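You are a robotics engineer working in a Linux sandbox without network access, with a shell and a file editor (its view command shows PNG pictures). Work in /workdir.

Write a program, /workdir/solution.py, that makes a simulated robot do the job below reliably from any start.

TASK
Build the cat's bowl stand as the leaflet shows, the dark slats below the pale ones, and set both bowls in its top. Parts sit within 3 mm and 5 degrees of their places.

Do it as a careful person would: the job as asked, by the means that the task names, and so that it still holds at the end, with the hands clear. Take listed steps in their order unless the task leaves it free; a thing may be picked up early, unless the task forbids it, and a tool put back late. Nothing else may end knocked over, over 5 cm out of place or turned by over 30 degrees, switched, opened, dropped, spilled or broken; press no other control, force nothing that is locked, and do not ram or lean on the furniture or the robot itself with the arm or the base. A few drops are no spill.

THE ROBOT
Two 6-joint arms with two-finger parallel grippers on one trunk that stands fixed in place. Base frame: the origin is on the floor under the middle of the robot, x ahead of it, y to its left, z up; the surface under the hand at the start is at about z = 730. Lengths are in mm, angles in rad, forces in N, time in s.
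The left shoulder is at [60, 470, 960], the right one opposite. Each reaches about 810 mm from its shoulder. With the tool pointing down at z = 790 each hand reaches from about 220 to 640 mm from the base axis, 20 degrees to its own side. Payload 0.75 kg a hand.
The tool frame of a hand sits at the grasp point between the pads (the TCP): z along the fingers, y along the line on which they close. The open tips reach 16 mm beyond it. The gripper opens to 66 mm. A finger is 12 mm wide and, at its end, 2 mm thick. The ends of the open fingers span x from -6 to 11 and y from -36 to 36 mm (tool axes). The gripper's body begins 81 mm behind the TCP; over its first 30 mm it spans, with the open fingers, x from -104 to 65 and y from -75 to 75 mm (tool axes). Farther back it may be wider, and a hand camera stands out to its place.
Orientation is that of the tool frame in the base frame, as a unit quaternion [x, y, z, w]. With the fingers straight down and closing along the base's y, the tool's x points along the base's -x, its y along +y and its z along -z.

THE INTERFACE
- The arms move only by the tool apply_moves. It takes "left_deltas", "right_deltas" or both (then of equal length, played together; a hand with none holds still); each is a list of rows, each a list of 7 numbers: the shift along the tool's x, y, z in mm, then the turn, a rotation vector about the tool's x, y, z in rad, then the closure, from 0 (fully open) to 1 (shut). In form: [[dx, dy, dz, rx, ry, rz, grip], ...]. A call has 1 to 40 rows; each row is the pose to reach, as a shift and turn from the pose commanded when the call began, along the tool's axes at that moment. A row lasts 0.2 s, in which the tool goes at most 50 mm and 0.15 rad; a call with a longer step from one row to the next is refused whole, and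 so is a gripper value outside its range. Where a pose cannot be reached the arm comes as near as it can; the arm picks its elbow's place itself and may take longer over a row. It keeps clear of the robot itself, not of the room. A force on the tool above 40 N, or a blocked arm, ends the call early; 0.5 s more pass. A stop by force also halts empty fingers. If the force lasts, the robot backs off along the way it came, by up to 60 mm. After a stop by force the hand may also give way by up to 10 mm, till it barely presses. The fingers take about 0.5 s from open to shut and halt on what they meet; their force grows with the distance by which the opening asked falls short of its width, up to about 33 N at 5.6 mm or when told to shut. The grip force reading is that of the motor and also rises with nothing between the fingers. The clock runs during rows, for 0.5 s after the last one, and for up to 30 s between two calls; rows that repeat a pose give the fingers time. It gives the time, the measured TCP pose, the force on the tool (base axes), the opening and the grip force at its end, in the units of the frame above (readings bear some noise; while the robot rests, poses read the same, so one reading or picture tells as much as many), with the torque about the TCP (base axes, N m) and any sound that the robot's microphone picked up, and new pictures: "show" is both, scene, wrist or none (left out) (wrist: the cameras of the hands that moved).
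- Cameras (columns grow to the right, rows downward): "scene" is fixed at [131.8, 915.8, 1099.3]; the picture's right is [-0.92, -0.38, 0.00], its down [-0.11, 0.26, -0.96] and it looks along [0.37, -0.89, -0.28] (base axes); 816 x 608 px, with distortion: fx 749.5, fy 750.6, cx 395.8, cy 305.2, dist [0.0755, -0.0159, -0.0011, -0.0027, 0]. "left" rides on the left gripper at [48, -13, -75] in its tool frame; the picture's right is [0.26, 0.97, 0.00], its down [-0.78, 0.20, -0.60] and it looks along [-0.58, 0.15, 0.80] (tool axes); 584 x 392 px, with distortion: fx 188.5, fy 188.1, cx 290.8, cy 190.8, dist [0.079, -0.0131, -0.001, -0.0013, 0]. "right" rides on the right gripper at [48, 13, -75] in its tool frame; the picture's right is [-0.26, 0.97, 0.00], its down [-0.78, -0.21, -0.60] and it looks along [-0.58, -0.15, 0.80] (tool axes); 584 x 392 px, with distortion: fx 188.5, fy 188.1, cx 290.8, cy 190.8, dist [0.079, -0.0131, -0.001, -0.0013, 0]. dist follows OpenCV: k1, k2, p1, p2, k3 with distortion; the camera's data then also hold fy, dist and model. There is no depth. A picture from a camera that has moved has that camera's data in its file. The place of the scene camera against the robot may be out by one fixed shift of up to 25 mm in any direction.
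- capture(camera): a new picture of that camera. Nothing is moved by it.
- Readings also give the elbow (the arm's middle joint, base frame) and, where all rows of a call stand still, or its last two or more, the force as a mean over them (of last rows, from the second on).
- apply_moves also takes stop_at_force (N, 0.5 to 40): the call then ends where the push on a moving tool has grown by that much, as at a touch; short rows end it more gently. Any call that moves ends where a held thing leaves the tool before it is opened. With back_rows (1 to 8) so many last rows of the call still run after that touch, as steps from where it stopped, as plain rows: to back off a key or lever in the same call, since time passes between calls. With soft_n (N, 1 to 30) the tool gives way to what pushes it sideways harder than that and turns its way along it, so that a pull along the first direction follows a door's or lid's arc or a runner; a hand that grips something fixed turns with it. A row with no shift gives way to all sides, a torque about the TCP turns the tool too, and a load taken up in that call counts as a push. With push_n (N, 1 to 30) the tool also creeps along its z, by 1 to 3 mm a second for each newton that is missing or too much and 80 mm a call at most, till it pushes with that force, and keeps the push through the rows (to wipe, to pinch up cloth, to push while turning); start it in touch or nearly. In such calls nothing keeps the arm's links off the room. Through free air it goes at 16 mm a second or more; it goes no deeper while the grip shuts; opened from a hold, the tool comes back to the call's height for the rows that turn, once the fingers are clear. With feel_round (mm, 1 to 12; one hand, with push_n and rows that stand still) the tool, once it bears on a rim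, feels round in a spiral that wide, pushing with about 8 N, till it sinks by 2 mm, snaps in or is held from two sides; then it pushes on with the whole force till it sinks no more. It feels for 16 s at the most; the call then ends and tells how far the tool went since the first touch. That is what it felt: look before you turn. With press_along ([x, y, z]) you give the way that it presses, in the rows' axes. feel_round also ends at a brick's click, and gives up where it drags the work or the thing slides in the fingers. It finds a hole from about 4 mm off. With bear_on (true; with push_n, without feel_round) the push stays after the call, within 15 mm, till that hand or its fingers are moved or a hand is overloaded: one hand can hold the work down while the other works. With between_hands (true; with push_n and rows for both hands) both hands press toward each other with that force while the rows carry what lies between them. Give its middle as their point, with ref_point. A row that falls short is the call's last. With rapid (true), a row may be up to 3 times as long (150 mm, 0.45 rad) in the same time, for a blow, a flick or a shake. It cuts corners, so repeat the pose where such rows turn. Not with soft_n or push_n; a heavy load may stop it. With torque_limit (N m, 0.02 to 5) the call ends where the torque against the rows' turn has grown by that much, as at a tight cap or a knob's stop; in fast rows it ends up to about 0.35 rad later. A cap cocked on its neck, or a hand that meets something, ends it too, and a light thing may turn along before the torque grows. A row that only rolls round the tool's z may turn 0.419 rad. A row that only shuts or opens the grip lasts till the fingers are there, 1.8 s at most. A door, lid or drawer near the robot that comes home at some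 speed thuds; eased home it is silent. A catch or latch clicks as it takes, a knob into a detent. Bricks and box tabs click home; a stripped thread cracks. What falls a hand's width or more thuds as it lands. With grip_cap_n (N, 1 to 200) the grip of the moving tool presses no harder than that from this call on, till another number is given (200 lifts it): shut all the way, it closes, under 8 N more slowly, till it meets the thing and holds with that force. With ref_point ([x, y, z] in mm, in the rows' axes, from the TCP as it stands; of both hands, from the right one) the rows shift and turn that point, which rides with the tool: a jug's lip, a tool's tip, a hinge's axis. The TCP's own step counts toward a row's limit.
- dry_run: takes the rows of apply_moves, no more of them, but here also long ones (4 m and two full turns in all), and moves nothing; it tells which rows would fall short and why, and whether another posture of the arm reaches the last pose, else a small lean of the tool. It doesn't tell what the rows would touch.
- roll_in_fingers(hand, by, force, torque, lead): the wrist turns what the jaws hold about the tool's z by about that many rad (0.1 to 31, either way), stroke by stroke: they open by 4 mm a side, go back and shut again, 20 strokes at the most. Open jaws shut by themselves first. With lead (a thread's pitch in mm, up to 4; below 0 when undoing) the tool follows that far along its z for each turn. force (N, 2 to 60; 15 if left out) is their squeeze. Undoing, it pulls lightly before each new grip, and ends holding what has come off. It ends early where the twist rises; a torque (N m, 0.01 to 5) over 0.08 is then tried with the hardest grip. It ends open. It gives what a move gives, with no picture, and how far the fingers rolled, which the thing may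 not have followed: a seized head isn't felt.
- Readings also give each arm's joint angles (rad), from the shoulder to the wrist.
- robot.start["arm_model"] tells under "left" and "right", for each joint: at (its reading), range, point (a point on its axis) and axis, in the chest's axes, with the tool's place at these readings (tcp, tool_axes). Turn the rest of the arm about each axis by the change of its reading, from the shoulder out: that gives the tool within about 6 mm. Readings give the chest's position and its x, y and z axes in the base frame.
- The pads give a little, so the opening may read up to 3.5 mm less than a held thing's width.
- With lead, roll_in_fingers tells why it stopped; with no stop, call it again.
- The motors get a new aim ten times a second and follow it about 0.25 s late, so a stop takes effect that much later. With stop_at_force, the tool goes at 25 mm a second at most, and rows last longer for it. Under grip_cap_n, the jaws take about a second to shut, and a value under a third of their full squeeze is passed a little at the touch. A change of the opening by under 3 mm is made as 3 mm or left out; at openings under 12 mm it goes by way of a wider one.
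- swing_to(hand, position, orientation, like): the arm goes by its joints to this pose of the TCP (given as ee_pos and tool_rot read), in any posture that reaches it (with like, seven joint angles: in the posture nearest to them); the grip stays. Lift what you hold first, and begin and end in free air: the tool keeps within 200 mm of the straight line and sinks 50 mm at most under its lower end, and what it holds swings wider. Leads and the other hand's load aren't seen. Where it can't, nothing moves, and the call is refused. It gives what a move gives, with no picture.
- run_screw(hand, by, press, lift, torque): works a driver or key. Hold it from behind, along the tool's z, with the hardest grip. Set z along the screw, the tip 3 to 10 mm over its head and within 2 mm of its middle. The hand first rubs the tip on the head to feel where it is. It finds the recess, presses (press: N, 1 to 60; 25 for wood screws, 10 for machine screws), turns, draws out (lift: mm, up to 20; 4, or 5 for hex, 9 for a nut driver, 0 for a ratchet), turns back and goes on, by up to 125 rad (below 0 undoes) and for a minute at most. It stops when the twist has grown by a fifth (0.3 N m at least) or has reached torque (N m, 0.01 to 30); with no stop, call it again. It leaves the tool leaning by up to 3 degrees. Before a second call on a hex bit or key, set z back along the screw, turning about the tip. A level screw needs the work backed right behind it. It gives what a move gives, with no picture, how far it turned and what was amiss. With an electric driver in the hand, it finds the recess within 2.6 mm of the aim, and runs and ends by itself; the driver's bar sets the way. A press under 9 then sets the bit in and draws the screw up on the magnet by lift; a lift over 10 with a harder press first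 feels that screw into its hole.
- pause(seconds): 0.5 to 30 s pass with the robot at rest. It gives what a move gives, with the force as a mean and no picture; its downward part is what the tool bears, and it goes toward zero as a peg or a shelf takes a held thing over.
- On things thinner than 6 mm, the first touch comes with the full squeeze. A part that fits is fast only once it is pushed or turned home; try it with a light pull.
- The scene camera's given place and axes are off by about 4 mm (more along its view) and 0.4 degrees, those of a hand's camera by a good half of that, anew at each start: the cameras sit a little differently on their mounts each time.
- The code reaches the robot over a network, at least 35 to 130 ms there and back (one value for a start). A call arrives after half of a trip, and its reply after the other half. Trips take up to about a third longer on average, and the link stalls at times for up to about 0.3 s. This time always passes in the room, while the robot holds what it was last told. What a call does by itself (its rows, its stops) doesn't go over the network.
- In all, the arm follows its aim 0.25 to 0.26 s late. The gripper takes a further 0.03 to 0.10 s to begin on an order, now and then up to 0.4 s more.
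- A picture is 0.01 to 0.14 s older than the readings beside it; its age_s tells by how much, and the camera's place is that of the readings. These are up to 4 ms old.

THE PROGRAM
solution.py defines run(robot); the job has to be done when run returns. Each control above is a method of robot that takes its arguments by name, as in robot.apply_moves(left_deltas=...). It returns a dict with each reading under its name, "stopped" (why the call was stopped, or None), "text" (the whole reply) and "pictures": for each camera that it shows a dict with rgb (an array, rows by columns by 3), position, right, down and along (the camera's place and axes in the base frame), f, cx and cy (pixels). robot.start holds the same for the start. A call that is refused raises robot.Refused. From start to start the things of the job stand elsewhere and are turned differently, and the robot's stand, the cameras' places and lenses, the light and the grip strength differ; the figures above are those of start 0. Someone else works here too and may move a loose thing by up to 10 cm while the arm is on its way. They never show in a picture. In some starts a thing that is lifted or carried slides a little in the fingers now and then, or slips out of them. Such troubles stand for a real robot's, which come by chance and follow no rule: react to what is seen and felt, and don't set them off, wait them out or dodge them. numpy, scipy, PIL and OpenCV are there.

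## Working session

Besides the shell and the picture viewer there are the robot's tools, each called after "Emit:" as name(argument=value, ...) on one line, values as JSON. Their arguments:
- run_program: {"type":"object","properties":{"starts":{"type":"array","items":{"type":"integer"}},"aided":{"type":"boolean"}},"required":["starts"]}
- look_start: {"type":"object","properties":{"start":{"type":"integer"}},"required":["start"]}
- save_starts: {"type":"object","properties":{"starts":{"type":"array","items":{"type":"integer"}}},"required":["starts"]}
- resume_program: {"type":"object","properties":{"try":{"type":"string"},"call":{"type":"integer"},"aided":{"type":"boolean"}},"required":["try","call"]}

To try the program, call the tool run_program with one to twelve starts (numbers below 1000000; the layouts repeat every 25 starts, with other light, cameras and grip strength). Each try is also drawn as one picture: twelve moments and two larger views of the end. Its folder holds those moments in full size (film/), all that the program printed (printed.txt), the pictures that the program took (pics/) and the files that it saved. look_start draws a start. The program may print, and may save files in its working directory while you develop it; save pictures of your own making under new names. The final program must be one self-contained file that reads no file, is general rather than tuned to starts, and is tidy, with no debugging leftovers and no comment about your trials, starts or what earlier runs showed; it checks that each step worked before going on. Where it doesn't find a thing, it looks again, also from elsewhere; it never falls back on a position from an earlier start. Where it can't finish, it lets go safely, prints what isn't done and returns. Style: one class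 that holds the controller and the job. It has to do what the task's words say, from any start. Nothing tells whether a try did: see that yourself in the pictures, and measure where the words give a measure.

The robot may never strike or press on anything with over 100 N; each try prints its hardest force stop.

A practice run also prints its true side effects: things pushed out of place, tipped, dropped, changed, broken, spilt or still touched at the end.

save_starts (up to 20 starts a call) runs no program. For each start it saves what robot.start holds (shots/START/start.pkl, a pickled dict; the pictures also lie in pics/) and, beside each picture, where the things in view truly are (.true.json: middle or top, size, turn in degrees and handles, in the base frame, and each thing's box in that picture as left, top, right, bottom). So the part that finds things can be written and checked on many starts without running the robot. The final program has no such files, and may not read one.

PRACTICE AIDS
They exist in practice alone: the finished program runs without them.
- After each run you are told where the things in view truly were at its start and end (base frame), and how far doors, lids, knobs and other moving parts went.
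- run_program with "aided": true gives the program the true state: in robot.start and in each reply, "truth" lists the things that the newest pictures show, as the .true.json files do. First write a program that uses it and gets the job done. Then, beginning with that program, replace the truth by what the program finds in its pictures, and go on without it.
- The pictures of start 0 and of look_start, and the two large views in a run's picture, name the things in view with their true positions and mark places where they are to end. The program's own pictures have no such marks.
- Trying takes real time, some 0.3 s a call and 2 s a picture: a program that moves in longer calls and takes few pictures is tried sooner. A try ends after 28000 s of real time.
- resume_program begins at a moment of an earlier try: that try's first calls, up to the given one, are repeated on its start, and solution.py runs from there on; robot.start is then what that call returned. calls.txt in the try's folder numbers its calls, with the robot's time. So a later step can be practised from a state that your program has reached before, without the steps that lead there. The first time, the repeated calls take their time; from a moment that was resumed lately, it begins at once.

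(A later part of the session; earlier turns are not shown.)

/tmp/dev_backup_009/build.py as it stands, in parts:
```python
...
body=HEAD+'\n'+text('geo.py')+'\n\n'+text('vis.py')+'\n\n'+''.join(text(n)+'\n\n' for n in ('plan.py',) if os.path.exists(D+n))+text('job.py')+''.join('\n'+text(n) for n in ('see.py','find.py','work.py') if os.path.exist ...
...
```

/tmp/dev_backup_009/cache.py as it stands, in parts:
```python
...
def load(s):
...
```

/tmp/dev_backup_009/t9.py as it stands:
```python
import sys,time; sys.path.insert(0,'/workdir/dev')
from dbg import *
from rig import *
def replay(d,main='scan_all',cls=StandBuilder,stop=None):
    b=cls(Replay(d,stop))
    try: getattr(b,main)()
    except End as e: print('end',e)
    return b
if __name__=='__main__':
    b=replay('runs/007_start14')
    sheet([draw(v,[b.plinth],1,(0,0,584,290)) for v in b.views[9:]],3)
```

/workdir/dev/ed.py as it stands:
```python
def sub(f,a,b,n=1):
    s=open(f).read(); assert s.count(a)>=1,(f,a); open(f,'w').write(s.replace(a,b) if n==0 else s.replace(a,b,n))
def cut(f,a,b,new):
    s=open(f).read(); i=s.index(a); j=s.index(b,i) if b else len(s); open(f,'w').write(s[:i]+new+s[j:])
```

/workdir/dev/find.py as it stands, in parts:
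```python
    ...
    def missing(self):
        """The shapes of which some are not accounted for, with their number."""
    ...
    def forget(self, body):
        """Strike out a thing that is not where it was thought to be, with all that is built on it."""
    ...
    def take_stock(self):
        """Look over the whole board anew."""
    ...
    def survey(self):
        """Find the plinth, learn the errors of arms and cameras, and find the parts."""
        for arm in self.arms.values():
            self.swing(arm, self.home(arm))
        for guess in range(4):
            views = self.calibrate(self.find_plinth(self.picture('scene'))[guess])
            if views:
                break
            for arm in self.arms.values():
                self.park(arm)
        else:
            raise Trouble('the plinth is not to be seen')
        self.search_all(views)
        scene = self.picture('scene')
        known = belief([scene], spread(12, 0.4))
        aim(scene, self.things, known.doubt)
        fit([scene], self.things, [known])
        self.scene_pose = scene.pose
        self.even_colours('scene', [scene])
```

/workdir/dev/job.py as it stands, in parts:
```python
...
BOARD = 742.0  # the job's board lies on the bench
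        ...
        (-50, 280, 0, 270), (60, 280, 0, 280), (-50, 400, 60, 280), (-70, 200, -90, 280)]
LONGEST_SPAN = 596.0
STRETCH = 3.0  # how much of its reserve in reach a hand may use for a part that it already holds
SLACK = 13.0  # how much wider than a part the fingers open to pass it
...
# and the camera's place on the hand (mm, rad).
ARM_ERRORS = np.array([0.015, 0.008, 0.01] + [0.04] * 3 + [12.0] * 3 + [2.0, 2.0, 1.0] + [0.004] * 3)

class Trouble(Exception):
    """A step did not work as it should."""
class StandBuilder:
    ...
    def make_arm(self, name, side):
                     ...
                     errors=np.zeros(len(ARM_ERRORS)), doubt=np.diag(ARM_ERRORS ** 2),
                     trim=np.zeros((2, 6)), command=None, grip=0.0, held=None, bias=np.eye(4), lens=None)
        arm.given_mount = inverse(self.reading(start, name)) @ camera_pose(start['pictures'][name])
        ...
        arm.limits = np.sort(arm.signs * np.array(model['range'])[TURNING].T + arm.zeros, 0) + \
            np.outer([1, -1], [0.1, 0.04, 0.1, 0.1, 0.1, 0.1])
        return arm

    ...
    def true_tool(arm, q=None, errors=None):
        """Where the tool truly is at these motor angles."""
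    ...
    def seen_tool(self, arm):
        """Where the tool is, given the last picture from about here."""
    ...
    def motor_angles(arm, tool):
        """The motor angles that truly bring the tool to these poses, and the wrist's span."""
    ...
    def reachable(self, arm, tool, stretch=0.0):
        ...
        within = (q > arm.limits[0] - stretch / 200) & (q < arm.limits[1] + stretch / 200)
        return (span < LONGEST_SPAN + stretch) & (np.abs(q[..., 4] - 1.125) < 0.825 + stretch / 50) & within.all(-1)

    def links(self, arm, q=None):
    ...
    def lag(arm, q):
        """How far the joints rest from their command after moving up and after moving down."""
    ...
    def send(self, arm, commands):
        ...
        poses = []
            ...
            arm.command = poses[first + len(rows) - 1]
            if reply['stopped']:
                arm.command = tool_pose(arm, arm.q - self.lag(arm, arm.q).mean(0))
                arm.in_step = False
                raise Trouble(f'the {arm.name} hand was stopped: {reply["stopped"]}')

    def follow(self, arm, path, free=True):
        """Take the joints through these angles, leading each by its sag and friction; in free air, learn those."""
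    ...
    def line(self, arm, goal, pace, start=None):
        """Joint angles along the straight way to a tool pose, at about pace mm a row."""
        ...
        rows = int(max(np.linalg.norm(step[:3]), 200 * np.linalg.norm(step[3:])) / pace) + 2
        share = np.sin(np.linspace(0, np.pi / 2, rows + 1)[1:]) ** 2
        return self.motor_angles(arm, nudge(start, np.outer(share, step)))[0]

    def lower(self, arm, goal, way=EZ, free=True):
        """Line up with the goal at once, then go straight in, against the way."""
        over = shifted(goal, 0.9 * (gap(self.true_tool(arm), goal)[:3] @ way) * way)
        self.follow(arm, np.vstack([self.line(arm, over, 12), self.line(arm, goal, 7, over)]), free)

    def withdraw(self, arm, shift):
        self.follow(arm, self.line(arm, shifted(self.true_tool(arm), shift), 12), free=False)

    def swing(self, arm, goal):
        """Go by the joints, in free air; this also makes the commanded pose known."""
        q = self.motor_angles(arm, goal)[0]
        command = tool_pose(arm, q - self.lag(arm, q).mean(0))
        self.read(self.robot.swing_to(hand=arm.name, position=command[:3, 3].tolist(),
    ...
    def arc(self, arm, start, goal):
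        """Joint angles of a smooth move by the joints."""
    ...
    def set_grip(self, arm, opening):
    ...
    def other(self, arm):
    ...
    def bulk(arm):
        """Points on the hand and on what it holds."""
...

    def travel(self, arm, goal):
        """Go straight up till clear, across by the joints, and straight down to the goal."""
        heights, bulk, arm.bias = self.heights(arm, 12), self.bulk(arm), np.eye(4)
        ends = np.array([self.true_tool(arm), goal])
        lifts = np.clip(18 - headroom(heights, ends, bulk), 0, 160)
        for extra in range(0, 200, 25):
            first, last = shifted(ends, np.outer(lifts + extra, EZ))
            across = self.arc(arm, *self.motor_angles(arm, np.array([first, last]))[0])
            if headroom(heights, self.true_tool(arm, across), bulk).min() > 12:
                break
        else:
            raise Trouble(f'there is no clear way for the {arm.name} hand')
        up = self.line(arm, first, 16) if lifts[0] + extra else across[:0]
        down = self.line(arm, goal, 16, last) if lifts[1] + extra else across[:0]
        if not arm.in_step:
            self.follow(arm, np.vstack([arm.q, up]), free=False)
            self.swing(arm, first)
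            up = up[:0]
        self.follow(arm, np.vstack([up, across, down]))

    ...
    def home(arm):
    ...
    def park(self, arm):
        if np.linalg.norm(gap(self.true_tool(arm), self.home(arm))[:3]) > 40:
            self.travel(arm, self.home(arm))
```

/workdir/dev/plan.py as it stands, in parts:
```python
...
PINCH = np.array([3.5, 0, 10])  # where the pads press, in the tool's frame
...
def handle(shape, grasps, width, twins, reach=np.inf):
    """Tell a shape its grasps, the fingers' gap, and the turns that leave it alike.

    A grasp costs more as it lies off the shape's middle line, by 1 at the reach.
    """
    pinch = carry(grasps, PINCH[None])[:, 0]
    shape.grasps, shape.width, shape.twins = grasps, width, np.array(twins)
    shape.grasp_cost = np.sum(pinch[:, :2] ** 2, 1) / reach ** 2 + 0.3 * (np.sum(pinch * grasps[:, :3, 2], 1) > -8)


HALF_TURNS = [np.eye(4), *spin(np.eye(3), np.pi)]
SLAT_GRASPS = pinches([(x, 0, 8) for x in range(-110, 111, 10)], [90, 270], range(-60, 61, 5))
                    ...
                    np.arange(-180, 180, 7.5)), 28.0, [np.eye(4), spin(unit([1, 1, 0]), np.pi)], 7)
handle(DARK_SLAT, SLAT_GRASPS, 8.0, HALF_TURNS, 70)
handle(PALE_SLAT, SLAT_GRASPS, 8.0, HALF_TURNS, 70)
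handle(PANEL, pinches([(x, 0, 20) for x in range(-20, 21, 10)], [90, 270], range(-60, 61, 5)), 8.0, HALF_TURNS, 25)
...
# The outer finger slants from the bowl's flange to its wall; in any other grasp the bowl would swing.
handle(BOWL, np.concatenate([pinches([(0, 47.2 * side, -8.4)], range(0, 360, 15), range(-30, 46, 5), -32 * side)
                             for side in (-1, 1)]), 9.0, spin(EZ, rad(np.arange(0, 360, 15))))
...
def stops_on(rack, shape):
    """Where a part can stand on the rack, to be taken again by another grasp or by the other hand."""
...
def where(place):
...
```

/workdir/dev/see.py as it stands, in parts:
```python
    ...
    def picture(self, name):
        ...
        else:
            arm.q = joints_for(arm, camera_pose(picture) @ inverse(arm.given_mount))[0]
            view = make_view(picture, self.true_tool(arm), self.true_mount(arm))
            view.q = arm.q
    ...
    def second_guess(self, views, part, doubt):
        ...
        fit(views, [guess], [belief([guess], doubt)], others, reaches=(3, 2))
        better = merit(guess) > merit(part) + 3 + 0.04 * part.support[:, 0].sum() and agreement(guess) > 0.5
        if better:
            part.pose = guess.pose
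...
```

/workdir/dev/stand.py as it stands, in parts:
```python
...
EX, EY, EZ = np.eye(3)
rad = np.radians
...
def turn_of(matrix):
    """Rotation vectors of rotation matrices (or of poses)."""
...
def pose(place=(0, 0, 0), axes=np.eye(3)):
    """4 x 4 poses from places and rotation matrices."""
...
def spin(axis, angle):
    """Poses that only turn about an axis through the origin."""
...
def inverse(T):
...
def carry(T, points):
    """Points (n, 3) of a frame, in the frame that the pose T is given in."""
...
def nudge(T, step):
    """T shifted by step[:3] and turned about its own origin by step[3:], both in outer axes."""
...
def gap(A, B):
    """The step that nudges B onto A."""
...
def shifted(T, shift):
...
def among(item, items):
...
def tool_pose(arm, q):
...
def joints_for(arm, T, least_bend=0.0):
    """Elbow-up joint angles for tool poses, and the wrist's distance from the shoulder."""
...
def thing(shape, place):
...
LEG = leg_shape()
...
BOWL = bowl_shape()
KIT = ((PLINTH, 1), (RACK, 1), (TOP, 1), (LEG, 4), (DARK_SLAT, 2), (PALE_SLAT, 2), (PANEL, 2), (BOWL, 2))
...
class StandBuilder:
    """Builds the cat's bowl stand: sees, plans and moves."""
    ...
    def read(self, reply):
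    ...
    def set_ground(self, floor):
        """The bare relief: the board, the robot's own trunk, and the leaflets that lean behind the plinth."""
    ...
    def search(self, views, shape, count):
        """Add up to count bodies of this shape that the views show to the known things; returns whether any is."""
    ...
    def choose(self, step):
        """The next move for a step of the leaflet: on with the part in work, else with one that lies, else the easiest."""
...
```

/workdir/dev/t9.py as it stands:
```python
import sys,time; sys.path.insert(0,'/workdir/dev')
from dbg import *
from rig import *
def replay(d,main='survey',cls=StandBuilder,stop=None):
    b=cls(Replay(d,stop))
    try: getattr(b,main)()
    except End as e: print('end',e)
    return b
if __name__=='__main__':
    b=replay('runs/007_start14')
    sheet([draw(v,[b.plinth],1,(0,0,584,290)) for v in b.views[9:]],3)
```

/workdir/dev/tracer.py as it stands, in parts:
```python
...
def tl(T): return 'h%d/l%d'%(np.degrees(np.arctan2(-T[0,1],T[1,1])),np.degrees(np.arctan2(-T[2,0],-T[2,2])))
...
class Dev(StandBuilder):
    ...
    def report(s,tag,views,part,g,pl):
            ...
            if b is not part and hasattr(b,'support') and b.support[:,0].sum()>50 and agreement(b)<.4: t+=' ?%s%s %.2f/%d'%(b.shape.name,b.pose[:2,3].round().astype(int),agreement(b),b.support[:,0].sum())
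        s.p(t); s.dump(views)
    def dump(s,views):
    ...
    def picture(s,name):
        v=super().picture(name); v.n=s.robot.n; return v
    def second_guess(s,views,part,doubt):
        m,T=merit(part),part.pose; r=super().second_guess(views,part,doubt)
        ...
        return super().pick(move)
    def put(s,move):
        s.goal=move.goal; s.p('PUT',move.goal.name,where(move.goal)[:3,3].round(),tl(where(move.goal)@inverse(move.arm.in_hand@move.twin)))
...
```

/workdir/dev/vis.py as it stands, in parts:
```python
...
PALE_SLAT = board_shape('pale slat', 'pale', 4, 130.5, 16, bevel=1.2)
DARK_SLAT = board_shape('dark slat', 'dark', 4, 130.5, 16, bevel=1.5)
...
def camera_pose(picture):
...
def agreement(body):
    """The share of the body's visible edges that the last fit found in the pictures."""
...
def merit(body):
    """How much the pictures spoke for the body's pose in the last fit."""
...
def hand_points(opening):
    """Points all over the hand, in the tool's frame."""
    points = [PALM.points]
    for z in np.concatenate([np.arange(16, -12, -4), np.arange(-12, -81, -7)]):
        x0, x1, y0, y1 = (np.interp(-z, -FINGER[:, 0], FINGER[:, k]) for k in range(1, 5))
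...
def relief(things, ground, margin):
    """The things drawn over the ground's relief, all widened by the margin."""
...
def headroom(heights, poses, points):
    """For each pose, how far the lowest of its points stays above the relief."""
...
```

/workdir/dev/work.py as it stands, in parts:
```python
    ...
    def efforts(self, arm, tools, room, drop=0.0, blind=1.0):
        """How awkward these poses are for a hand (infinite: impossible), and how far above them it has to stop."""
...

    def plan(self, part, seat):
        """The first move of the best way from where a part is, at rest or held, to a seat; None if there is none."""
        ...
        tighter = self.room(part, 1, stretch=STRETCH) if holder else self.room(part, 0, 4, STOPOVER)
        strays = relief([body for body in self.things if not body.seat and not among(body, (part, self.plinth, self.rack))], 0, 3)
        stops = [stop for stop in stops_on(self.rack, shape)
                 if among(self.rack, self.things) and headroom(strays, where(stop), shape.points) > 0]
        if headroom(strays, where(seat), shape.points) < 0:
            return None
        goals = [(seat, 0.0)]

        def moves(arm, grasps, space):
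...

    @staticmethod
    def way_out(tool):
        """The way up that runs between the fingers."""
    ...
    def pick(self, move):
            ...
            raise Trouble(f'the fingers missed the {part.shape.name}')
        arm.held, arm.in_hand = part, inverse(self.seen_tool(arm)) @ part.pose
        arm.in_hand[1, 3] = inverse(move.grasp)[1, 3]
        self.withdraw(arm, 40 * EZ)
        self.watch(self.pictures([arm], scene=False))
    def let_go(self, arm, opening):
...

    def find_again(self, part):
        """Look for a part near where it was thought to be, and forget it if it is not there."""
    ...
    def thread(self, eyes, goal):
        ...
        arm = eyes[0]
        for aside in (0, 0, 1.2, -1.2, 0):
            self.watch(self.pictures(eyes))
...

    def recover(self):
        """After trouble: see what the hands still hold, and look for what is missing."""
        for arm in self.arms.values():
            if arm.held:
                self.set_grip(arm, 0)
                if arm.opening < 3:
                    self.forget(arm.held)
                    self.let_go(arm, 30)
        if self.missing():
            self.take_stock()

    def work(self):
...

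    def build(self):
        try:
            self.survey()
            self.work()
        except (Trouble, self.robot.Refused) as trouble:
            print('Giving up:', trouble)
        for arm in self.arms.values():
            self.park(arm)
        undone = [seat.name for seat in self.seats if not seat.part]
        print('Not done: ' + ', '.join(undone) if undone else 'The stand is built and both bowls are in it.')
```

View /workdir/v/a.png

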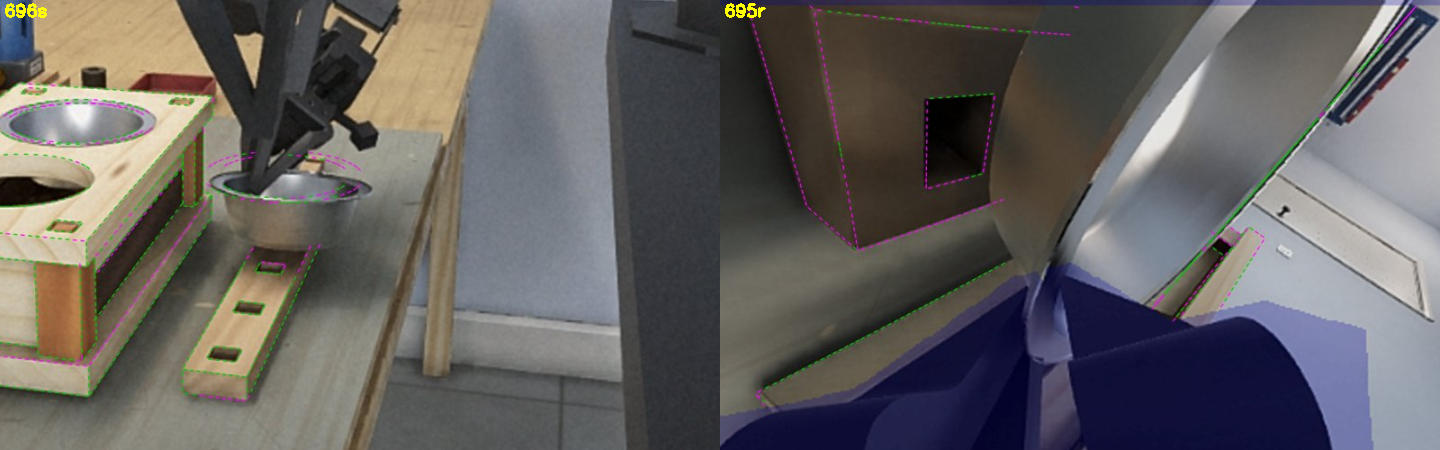

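```bash
cd /workdir/dev && cp -r /workdir/dev /tmp/dev_backup_012 && python - <<'E'
from ed import *
sub('see.py',"""            arm.q = joints_for(arm, camera_pose(picture) @ inverse(arm.given_mount))[0]
""","")
sub('see.py',"""        better = merit(guess) > merit(part) + 3 + 0.04 * part.support[:, 0].sum() and agreement(guess) > 0.5
""","""        step = gap(guess.pose, part.pose)
        lead = 3 + 0.04 * part.support[:, 0].sum() + 0.5 * step @ np.linalg.solve(doubt, step)
        better = merit(guess) > merit(part) + lead and agreement(guess) > 0.5
""")
sub('job.py',"LONGEST_SPAN = 596.0\n","SHORTEST_SPAN, LONGEST_SPAN = 270.0, 596.0  # from shoulder to wrist\n")
sub('job.py',"[2.0, 2.0, 1.0]","[2.3, 2.3, 1.0]")
sub('job.py',"command=None, grip=0.0, held=None, bias=np.eye(4), lens=None)","command=None, in_step=False, grip=0.0, held=None,\n                     bias=np.eye(4), lens=None)")
sub('job.py',"""            np.outer([1, -1], [0.1, 0.04, 0.1, 0.1, 0.1, 0.1])
""","""            np.outer([1, -1], [0.1, 0.04, 0.1, 1.2, 0.1, 0.15])
""")
sub('job.py',"""        return (span < LONGEST_SPAN + stretch) & (np.abs(q[..., 4] - 1.125) < 0.825 + stretch / 50) & within.all(-1)
""","""        within = within.all(-1) & (span > SHORTEST_SPAN - 10 * stretch) & (span < LONGEST_SPAN + stretch)
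        return within & (np.abs(q[..., 4] - 1.125) < 0.825 + stretch / 50)
""")
sub('job.py',"""            if reply['stopped']:
                arm.command = tool_pose(arm, arm.q - self.lag(arm, arm.q).mean(0))
                arm.in_step = False
                raise Trouble(f'the {arm.name} hand was stopped: {reply["stopped"]}')
""","""            if reply['stopped'] or 'out of reach' in reply['text']:
                arm.command, arm.in_step = tool_pose(arm, arm.q - self.lag(arm, arm.q).mean(0)), False
                raise Trouble(f'the {arm.name} hand was stopped: {reply["stopped"] or "out of reach"}')
""")
sub('job.py',"""        share = np.sin(np.linspace(0, np.pi / 2, rows + 1)[1:]) ** 2
        return self.motor_angles(arm, nudge(start, np.outer(share, step)))[0]
""","""        share = np.sin(np.linspace(0, np.pi / 2, rows + 1)) ** 2
        path = np.unwrap(self.motor_angles(arm, nudge(start, np.outer(share, step)))[0], axis=0)
        return np.clip(path, arm.limits[0] - 0.05, arm.limits[1] + 0.05)
""")
sub('job.py',"""        self.follow(arm, np.vstack([self.line(arm, over, 12), self.line(arm, goal, 7, over)]), free)
""","""        self.follow(arm, np.vstack([self.line(arm, over, 12)[1:], self.line(arm, goal, 7, over)[1:]]), free)
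""")
sub('job.py',"""shift), 12), free=False)""","""shift), 12)[1:], free=False)""")
cut('job.py',"    def swing(self, arm, goal):","        command = tool_pose(arm, q - self.lag",'''    def swing(self, arm, q):
        """Go to these joint angles, in free air; this also makes the commanded pose known."""
''')
cut('job.py',"    def travel(self, arm, goal):","    @staticmethod\n    def home",'''    def travel(self, arm, goal):
        """Go straight up till clear of all that may stand about, across by the joints, and straight down."""
        heights, bulk, arm.bias = np.maximum(self.heights(arm, 12), BOARD + 85), self.bulk(arm), np.eye(4)
        ends = np.array([self.true_tool(arm), goal])
        lifts = np.clip(18 - headroom(heights, ends, bulk), 0, 160)
        for extra in range(0, 200, 25):
            up, down = (self.line(arm, shifted(end, (lift + extra) * EZ), 16, end) for end, lift in zip(ends, lifts))
            across = self.arc(arm, up[-1], down[-1])
            if headroom(heights, self.true_tool(arm, across), bulk).min() > 12:
                break
        else:
            raise Trouble(f'there is no clear way for the {arm.name} hand')
        if not arm.in_step:
            self.follow(arm, up, free=False)
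            self.swing(arm, up[-1])
            up = up[-1:]
        self.follow(arm, np.vstack([up[1:], across, down[-2::-1]]))

''')
sub('find.py',"self.swing(arm, self.home(arm))","self.swing(arm, self.motor_angles(arm, self.home(arm))[0])")
sub('plan.py','''    A grasp costs more as it lies off the shape's middle line, by 1 at the reach.
    """
    pinch = carry(grasps, PINCH[None])[:, 0]
    shape.grasps, shape.width, shape.twins = grasps, width, np.array(twins)
    shape.grasp_cost = np.sum(pinch[:, :2] ** 2, 1) / reach ** 2 + 0.3 * (np.sum(pinch * grasps[:, :3, 2], 1) > -8)
''','''    A grasp costs more as it lies off the shape's middle line, by 1 at the reach, and as more of the shape lies
    behind the hand camera's view.
    """
    pinch = carry(grasps, PINCH[None])[:, 0]
    unseen = np.mean(carry(inverse(grasps), shape.points)[..., 0] > VIEW_EDGE, 1)
    shape.grasps, shape.width, shape.twins = grasps, width, np.array(twins)
    shape.grasp_cost = np.sum(pinch[:, :2] ** 2, 1) / reach ** 2 + 6 * (unseen - unseen.min()) + \\
        0.3 * (np.sum(pinch * grasps[:, :3, 2], 1) > -8)
''')
sub('plan.py',"in the tool's frame\n","in the tool's frame\nVIEW_EDGE = 52.0  # how far along the tool's x a hand camera sees what the hand holds\n")
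sub('plan.py',"handle(DARK_SLAT, SLAT_GRASPS, 8.0, HALF_TURNS, 70)\nhandle(PALE_SLAT, SLAT_GRASPS, 8.0, HALF_TURNS, 70)","handle(DARK_SLAT, SLAT_GRASPS, 8.0, HALF_TURNS, 90)\nhandle(PALE_SLAT, SLAT_GRASPS, 8.0, HALF_TURNS, 90)")
sub('plan.py',"range(-30, 46, 5), -32 * side)","range(-30, 26, 5), -32 * side)")
# work
sub('work.py','''        strays = relief([body for body in self.things if not body.seat and not among(body, (part, self.plinth, self.rack))], 0, 3)
        stops = [stop for stop in stops_on(self.rack, shape)
                 if among(self.rack, self.things) and headroom(strays, where(stop), shape.points) > 0]
        if headroom(strays, where(seat), shape.points) < 0:
            return None
        goals = [(seat, 0.0)]
''','''        if not self.vacant(part, [seat]):
            return None
        goals, stops = [(seat, 0.0)], self.vacant(part, stops_on(self.rack, shape))
''')
sub('work.py','''    def plan(self, part, seat):''','''    def vacant(self, part, places):
        """Those of the places where no other loose part is in this one's way."""
        others = [body for body in self.things if not body.seat and not among(body, (part, self.plinth, self.rack))]
        heights = relief(others, 0, 3)
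        return [place for place in places
                if among(place.base, self.things) and headroom(heights, where(place), part.shape.points) > 0]

    def plan(self, part, seat):''')
sub('work.py','''        arm.held, arm.in_hand = part, inverse(self.seen_tool(arm)) @ part.pose
''','''        arm.held, arm.in_hand = part, inverse(self.seen_tool(arm)) @ part.pose
        arm.grasp, arm.origin = move.grasp, part.pose
''')
sub('work.py','''    def find_again(self, part):''','''    def set_down(self, arm):
        """Give up a grasp: set the part on the rack, or where it came from, as it was first held."""
        part, room = arm.held, self.room(arm.held, 1)
        places = [where(stop) for stop in self.vacant(part, stops_on(self.rack, part.shape)) if not stop.entry]
        tools = (np.reshape(places, (-1, 1, 4, 4)) @ part.shape.twins @ arm.grasp).reshape(-1, 4, 4)
        costs = np.append(self.efforts(arm, tools, room, blind=0.3)[0], 100)
        tool = np.vstack([tools, [arm.origin @ arm.grasp]])[costs.argmin()]
        self.park(self.other(arm))
        self.travel(arm, shifted(tool, 30 * EZ))
        self.lower(arm, tool, free=False)
        self.let_go(arm, room.opening)
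        part.pose = tool @ inverse(arm.grasp)
        self.find_again(part)

    def find_again(self, part):''')
sub('work.py',"for aside in (0, 0, 1.2, -1.2, 0):","for aside in (0, 0, 1.2, -1.2):")
sub('work.py','''        """After trouble: see what the hands still hold, and look for what is missing."""
        for arm in self.arms.values():
            if arm.held:
                self.set_grip(arm, 0)
                if arm.opening < 3:
                    self.forget(arm.held)
                    self.let_go(arm, 30)
        if self.missing():
            self.take_stock()
''','''        """After trouble: empty the hands, and look for what is missing."""
        self.empty_hands()
        if self.missing():
            self.take_stock()
''')
sub('work.py','''    def recover(self):''','''    def empty_hands(self):
        for arm in self.arms.values():
            if arm.held:
                self.set_grip(arm, 0)
                if arm.opening > 3:
                    self.set_down(arm)
                else:
                    self.forget(arm.held)
                    self.let_go(arm, 30)

    def recover(self):''')
cut('work.py',"    def build(self):","        undone =",'''    def build(self):
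        for stages in ((self.survey, self.work), (self.empty_hands,), (self.park_both,)):
            try:
                for stage in stages:
                    stage()
            except (Trouble, self.robot.Refused) as trouble:
                print('Stopped because', trouble)
''')
sub('job.py','''            self.travel(arm, self.home(arm))
''','''            self.travel(arm, self.home(arm))

    def park_both(self):
        for arm in self.arms.values():
            self.park(arm)
''')
sub('find.py','''            for arm in self.arms.values():
                self.park(arm)
        else:''','''            self.park_both()
        else:''')
E
python build.py && cat t21.py && sed -n '/^def doubt_of/,/^def /p;/^def resting_doubt/,/^def /p;/^RESTS/,/^$/p' vis.py
```

```text
from t9 import *
exec(open('tracer.py').read())
Dev.save=False
t=time.time()
b=replay('../runs/009_start7','survey',Dev); print(time.time()-t)
for x in b.things: print(x.shape.name,x.pose[:3,3].round(1),'%.2f'%agreement(x))
for step in b.steps:
    t=time.time(); m=b.choose(step); print(m.seat.name,m.goal.name,m.arm.name,m.cost,time.time()-t)
RESTS = {'plinth': [(23, UPRIGHT, (4, 4, 0.5), (0.2, 0.2, 2))],
         'rack': [(16, UPRIGHT, (4, 4, 1), (0.3, 0.3, 2))],
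         'top': [(34, UPRIGHT, (4, 4, 2), (1, 1, 2))],
         'pale slat': [(31, UPRIGHT, (2.5, 10, 1.5), (0.7, 1.5, 1.5))],
         'dark slat': [(31, UPRIGHT, (2.5, 10, 1.5), (0.7, 1.5, 1.5))],
         'end panel': [(62, UPRIGHT, (2.5, 5, 1.5), (1, 2, 3))],
         'bowl': [(41, UPRIGHT, (6, 6, 5), (10, 10, 0.1))]}

def resting_doubt(body):
    """How far a body that was found may be off, given that it rests on something."""
    if body.shape is LEG:
        return spread(3, 5)
    return spread(*RESTS[body.shape.name][0][2:], body.pose)


def doubt_of(body, distance):
def doubt_of(body, distance):
    """The covariance of a body whose corners may be off by about this distance."""
    half = np.ptp(body.shape.points, axis=0) / 2
    return spread(distance, np.degrees(distance / np.maximum(np.sqrt(half @ half - half ** 2), 35)), body.pose)


def overlap(first, second):
```

```bash
cd /workdir/dev && cat cache.py t14.py par.sh; ls /tmp/*.pkl /workdir/v/*.pkl 2>/dev/null | head -30; python - <<'E'
import json,glob
for f in glob.glob('/workdir/shots/17/pics/*.true.json'):
    print(f[-22:],[(t['name'],t['centre'],t['yaw'],t.get('tilt')) for t in json.load(open(f))['things']]) if 'scene' in f else None
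E
```

```text
import sys,time,glob,json,os; sys.path.insert(0,'/workdir/dev')
from t9 import *
def truth(s):
    out=[]
    for f in sorted(glob.glob(f'/workdir/shots/{s%25}/pics/000_*.true.json')):
        for t in json.load(open(f))['things']:
            if not any(t['name']==o['name'] and t['centre']==o['centre'] for o in out): out.append(t)
    return out
def save(b,s):
    b.robot=None
    for v in b.views:
        v.rgb=v.rgb.astype(np.float16); v.free=v.free.astype(np.uint8); v.__dict__.pop('distances',None); v.robot=[]
    pickle.dump(b,open(f'/workdir/v/survey{s}.pkl','wb'))
def load(s):
    b=pickle.load(open(f'/workdir/v/survey{s}.pkl','rb')); b.plinth.shape=PLINTH
    for a in b.arms.values(): a.limits[1,1]=1.377
    for v in b.views: v.rgb=v.rgb.astype(np.float32); v.free=v.free.astype(np.float32)
    b.off=b.plinth.pose[:3,3]-[*[t for t in truth(s) if 'plinth' in t['name']][0]['centre'][:2],755]
    b.back=pose(b.plinth.pose[:3,3]-b.off)@inverse(b.plinth.pose)
    return b
STARTS=[0,3,5,10,12,13,14,17,18,22]
if __name__=='__main__':
    for s in STARTS:
        b=replay(glob.glob(f'runs/00[78]_start{s}')[0]); save(b,s)
SH={s.name:s for s in (PLINTH,)+KIT}
def load_found(s):
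    b=load(s); th,vs,ar=pickle.load(open(f'/workdir/v/found{s}.pkl','rb'))
    b.things=[thing(SH[n],p) for n,p in th]; b.plinth=b.things[0]
    for v,(p,m) in zip(b.views,vs): v.pose,v.mount=p,m
    for k,(e,d) in ar.items(): b.arms[k].errors,b.arms[k].doubt=e,d
    return b
def crop_of(v,body,size=(150,110)):
    c=pixels(v,body.pose[None,:3,3])[0]; x=int(np.clip(c[0]-size[0]/2,0,584-size[0])); y=int(np.clip(c[1]-size[1]/2,0,392-size[1])); return (x,y,x+size[0],y+size[1])
from cache import *
def tl(T): return 'h%d/l%d'%(np.degrees(np.arctan2(-T[0,1],T[1,1])),np.degrees(np.arctan2(-T[2,0],-T[2,2])))
VERB=0
for s in map(int,sys.argv[1:]):
    b=load_found(s); b.rack=[o for o in b.things if o.shape is RACK][0]; b.set_ground(BOARD); t=time.time(); out=[]
    for step in seats_on(b.plinth):
        for seat in step:
            part=None; n0=len(out)
            for hop in range(4):
                P=[(b.plan(o,seat),o) for o in ([part] if part else b.things) if o.shape is seat.shape and o.seat is None]
                P=[p for p in P if p[0]]
                if not P: out.append('\n  NO PLAN '+seat.name); break
                m,part=min(P,key=lambda p:p[0].cost-100*(abs(p[1].pose[2,2])<.9)); part.pose=part.pose@m.twin
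                pk=carry(m.grasp,PINCH[None])[0]
                out.append(('\n  '+seat.name+' %.1f:'%m.cost if hop==0 else '')+' %s %s %s>%s %s'%(m.arm.name[0],pk.round().astype(int),tl(part.pose@m.grasp),tl(where(m.goal)@m.grasp),'+%.0f'%m.lift if m.lift else ''))
                part.pose=where(m.goal)
                if m.goal is seat:
                    part.seat=seat
                    if not VERB and P and hop==0 and m.cost<3.5: del out[n0:]
                    break
    print(s,round(time.time()-t),''.join(o for o in out if s==0 or 'leg' in o or 'NO' in o or 'far dark' in o),flush=True)
#!/bin/bash
export OMP_NUM_THREADS=1 OPENBLAS_NUM_THREADS=1
cd /workdir/dev; python build.py
python $1 0 3 5 10 12 > ../v/o1.txt 2>&1 &
python $1 13 14 17 18 22 > ../v/o2.txt 2>&1; wait; cat ../v/o1.txt ../v/o2.txt
/workdir/v/found0.pkl
/workdir/v/found10.pkl
/workdir/v/found12.pkl
/workdir/v/found13.pkl
/workdir/v/found14.pkl
/workdir/v/found17.pkl
/workdir/v/found18.pkl
/workdir/v/found22.pkl
/workdir/v/found3.pkl
/workdir/v/found5.pkl
/workdir/v/poses4.pkl
/workdir/v/survey0.pkl
/workdir/v/survey10.pkl
/workdir/v/survey12.pkl
/workdir/v/survey13.pkl
/workdir/v/survey14.pkl
/workdir/v/survey17.pkl
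/workdir/v/survey18.pkl
/workdir/v/survey22.pkl
/workdir/v/survey3.pkl
/workdir/v/survey5.pkl
cs/000_scene.true.json [('grooved leg', [348.0, 176.0, 789.0], 41.0, 0), ('grooved leg', [472.0, 37.0, 777.0], -81.0, 75), ('grooved leg', [351.0, 83.0, 789.0], 41.0, 0), ('grooved leg', [465.0, -114.0, 756.0], 83.0, 90), ('dark side slat', [515.0, -139.0, 758.0], 0.0, 7), ('dark side slat', [515.0, -206.0, 758.0], 0.0, 0), ('pale side slat', [515.0, -172.0, 758.0], 0.0, 0), ('pale side slat', [515.0, -240.0, 758.0], 0.0, 0), ('end panel', [435.0, 480.0, 774.0], 0.0, 0), ('end panel', [575.0, 480.0, 774.0], 0.0, 0), ('stand top', [520.0, 360.0, 768.0], 0.0, 0), ('cat bowl', [430.0, -403.0, 760.0], -77.0, 16), ('cat bowl', [590.0, -323.0, 763.0], -90.0, 0), ('stand plinth', [560.0, 62.0, 753.0], -90.0, 0)]
```

```bash
cd /workdir/dev && cat > t14.py <<'E'
"""Plan whole builds offline from cached surveys: t14.py [-v] starts..."""
from t9 import *
exec(open('tracer.py').read())
class R:
    Refused=Exception
    def __init__(s,n): s.start=pickle.load(open(f'/workdir/shots/{n}/start.pkl','rb'))
SH={s.name:s for s,_ in KIT}
def world(s):
    b=StandBuilder(R(s)); th,vs,ar=pickle.load(open(f'/workdir/v/found{s}.pkl','rb'))
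    for n,p in th:
        o={'plinth':b.plinth,'rack':b.rack}.get(n) or thing(SH[n],p); o.pose=p; b.things.append(o)
    for k,(e,d) in ar.items(): b.arms[k].errors=e
    b.site=b.plinth.pose; b.set_ground(BOARD); return b
if __name__=='__main__':
  V='-v' in sys.argv
  for s in [int(a) for a in sys.argv[1:] if a!='-v']:
    b=world(s); t=time.time(); out=[]
    for step in b.steps:
        while not all(x.part for x in step):
            try: m=b.choose(step)
            except Trouble as e: out.append('\n  NO PLAN %s'%e); break
            part=b.last=m.part; part.pose=part.pose@m.twin; pk=carry(m.grasp,PINCH[None])[0]
            if V or m.cost>6 and m.goal is m.seat or m.cost>11 or part.shape is LEG and m.goal is not m.seat: out.append('\n  %s %.1f: %s %s %s>%s %s'%(m.seat.name,m.cost,m.arm.name[0],pk.round().astype(int),tl(part.pose@m.grasp),tl(where(m.goal)@m.grasp),'' if m.goal is m.seat else 'rack'))
            part.pose=where(m.goal)
            if m.goal is m.seat: part.seat,m.seat.part=m.seat,part
    print(s,round(time.time()-t),''.join(out),flush=True)
E
python t14.py -v 0; ./par.sh t14.py
```

```text
Traceback (most recent call last):
  File "/workdir/dev/t14.py", line 17, in <module>
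    b=world(s); t=time.time(); out=[]
  File "/workdir/dev/t14.py", line 11, in world
    o={'plinth':b.plinth,'rack':b.rack}.get(n) or thing(SH[n],p); o.pose=p; b.things.append(o)
                                                        ~~^^^
KeyError: 'dark'
Traceback (most recent call last):
  File "/workdir/dev/t14.py", line 17, in <module>
    b=world(s); t=time.time(); out=[]
  File "/workdir/dev/t14.py", line 11, in world
    o={'plinth':b.plinth,'rack':b.rack}.get(n) or thing(SH[n],p); o.pose=p; b.things.append(o)
                                                        ~~^^^
KeyError: 'dark'Traceback (most recent call last):
  File "/workdir/dev/t14.py", line 17, in <module>
    b=world(s); t=time.time(); out=[]
  File "/workdir/dev/t14.py", line 11, in world
    o={'plinth':b.plinth,'rack':b.rack}.get(n) or thing(SH[n],p); o.pose=p; b.things.append(o)
                                                        ~~^^^
KeyError: 'dark'
```

```bash
cd /workdir/dev && sed -i "s/^SH=.*/SH={s.name:s for s,_ in KIT}; SH.update(dark=DARK_SLAT,pale=PALE_SLAT,panel=PANEL)/" t14.py && python t14.py -v 0; ./par.sh t14.py
```

```text
0 9 
  far right leg 3.4: r [ 0  5 19] h158/l-29>h0/l59 
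  far left leg 9.1: l [  5   0 -19] h97/l-37>h0/l52 
  near right leg 0.1: r [ 0  0 19] h159/l7>h0/l7 
  near left leg 0.0: l [ 0  0 19] h-115/l0>h-90/l0 
  far dark slat 10.4: r [  0 -70   8] h0/l0>h89/l0 rack
  far dark slat 4.5: l [ 0 90  8] h-90/l35>h-90/l35 
  near dark slat 2.8: r [  0 -90   8] h0/l14>h89/l15 
  far pale slat 8.7: r [  0 -70   8] h0/l0>h89/l0 rack
  far pale slat 2.8: l [ 0 90  8] h-90/l40>h-90/l40 
  near pale slat 2.1: r [   0 -100    8] h0/l19>h89/l20 
  right end panel 5.9: l [ 0 10 20] h0/l0>h-90/l0 rack
  right end panel 0.8: r [ 0 10 20] h89/l24>h0/l25 
  left end panel 0.2: l [ 0 10 20] h0/l0>h0/l0 
  top 1.1: l [ 0  0 -2] h-90/l35>h0/l36 
  right bowl 2.8: r [-46 -12  -8] h0/l0>h-75/l0 
  left bowl 8.9: r [-33 -33  -8] h-15/l0>h-45/l0 rack
  left bowl 2.8: l [-46 -12  -8] h-90/l0>h-75/l0 
0 9 
  far left leg 9.1: l [  5   0 -19] h97/l-37>h0/l52 
3 7 
5 4 
  far right leg 6.2: l [ 0  0 19] h-92/l40>h89/l-14 rack
10 9 
  far right leg 13.4: l [0 0 0] h0/l-7>h-89/l-7 rack
  far right leg 7.9: l [ 0  0 19] h-89/l52>h90/l-37 rack
  far dark slat 11.2: r [  0 -70   8] h0/l0>h90/l0 rack
12 8 
  far right leg 11.0: l [ 0 -9  0] h-174/l-53>h-89/l60 rack
13 9 
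  far dark slat 12.0: r [  0 -70   8] h0/l4>h89/l4 rack
  far dark slat 6.0: l [ 0 80  8] h-90/l55>h-90/l54 
14 5 
17 34 
  far right leg 9.6: r [  0   0 -19] h-170/l-52>h90/l52 rack
  NO PLAN no leg is found within reach
  far dark slat 11.3: r [  0 -70   8] h0/l0>h90/l0 rack
18 9 
  far dark slat 11.0: r [  0 -70   8] h0/l0>h89/l0 rack
22 5 
  far right leg 8.0: l [ 0  0 19] h7/l-21>h0/l45 rack
```

```bash
cd /workdir/dev && python - <<'E'
from ed import *
sub('tracer.py',"""        v=super().picture(name); v.n=s.robot.n; return v
""","""        v=super().picture(name); v.n=s.robot.n; v.truth=s.robot.last.get('truth') or []
        for t in v.truth:
            if 'plinth' in t['name']: s.tp=t
        return v
    tp=None
    def err(s,views,part):
        key={'leg':'leg','dark slat':'dark','pale slat':'pale','end panel':'panel','top':'top','bowl':'bowl'}.get(part.shape.name)
        T=[t for v in views for t in v.truth if key and key in t['name']]
        if not T or not s.tp: return ''
        c=carry(part.pose,np.array([[0,0,-19.5*(part.shape is BOWL)]]))[0]-s.plinth.pose[:3,3]
        R=spin(EZ,rad((s.tp['yaw']+180)%180-90)-turn_of(s.plinth.pose)[2])[:3,:3]
        d=min((R@c+np.array(s.tp['centre'])+[0,0,1.5]-t['centre'] for t in T),key=np.linalg.norm)
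        return ' ERR%s'%d.round(1) if np.abs(d).max()>2.4 else ''
""")
sub('tracer.py',"        s.p(t); s.dump(views)","        s.p(t+s.err(views,part)); s.dump(views)")
sub('tracer.py',"    def put(s,move):","""    def set_down(s,arm):
        s.p('SETDOWN',arm.held.shape.name); return super().set_down(arm)
    def put(s,move):""")
E
cat > sm.py <<'E'
"""sm.py RUN: short summary of every try of a run"""
import sys,glob,re
for d in sorted(glob.glob('/workdir/runs/%s*'%sys.argv[1])):
    L=open(d+'/trace.txt').read().split('\n'); print('==',d.split('/')[-1],L[-2][:150]); cur=None; tries=0; out=[]
    for l in L:
        w=l.split()
        if len(w)<2: continue
        if w[1] in('PUT','PICK'):
            if cur and tries>2: out.append('%s tries=%d'%(cur,tries))
            cur=' '.join(w[:5]).split('[')[0]+(w[-1] if w[1]=='PUT' else ''); tries=0
        if w[1]=='low' and 'PUT' in (cur or ''): tries+=1; tries+=tries==1
        if w[1] in('TROUBLE','FORGET','SETDOWN','GROOVES','travel','Traceback') or w[1]=='FOUND' and not l.endswith('MISSING []') or w[1]=='FOUND' and len(w)>5 or 'Error' in l: out.append(l[:150])
        if 'ERR' in l and '-e' in sys.argv: out.append('%s %s %s %s'%(w[0],cur,w[1],l[l.index('ERR'):]))
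        m=re.search(r' F(\d+)',l)
        if m and int(m.group(1))>14: out.append('%s %s F%s'%(w[0],cur,m.group(1)))
    print('\n'.join('   '+o for o in out))
E
python sm.py 012_start28 | head; python build.py dev build
```

```text
== 012_start28 real 560 s cpu 91 undone ['near pale slat', 'right end panel', 'left end panel', 'top', 'right bowl', 'left bowl']
   #101 PUT near right legh0/l7 tries=3
   #333 TROUBLE the near pale slat does not go in
   #334 TROUBLE no pale slat is found within reach
   #335 TROUBLE no pale slat is found within reach
   #336 TROUBLE no pale slat is found within reach
   #337 TROUBLE no pale slat is found within reach
   #338 TROUBLE no pale slat is found within reach
   #339 TROUBLE no pale slat is found within reach
```

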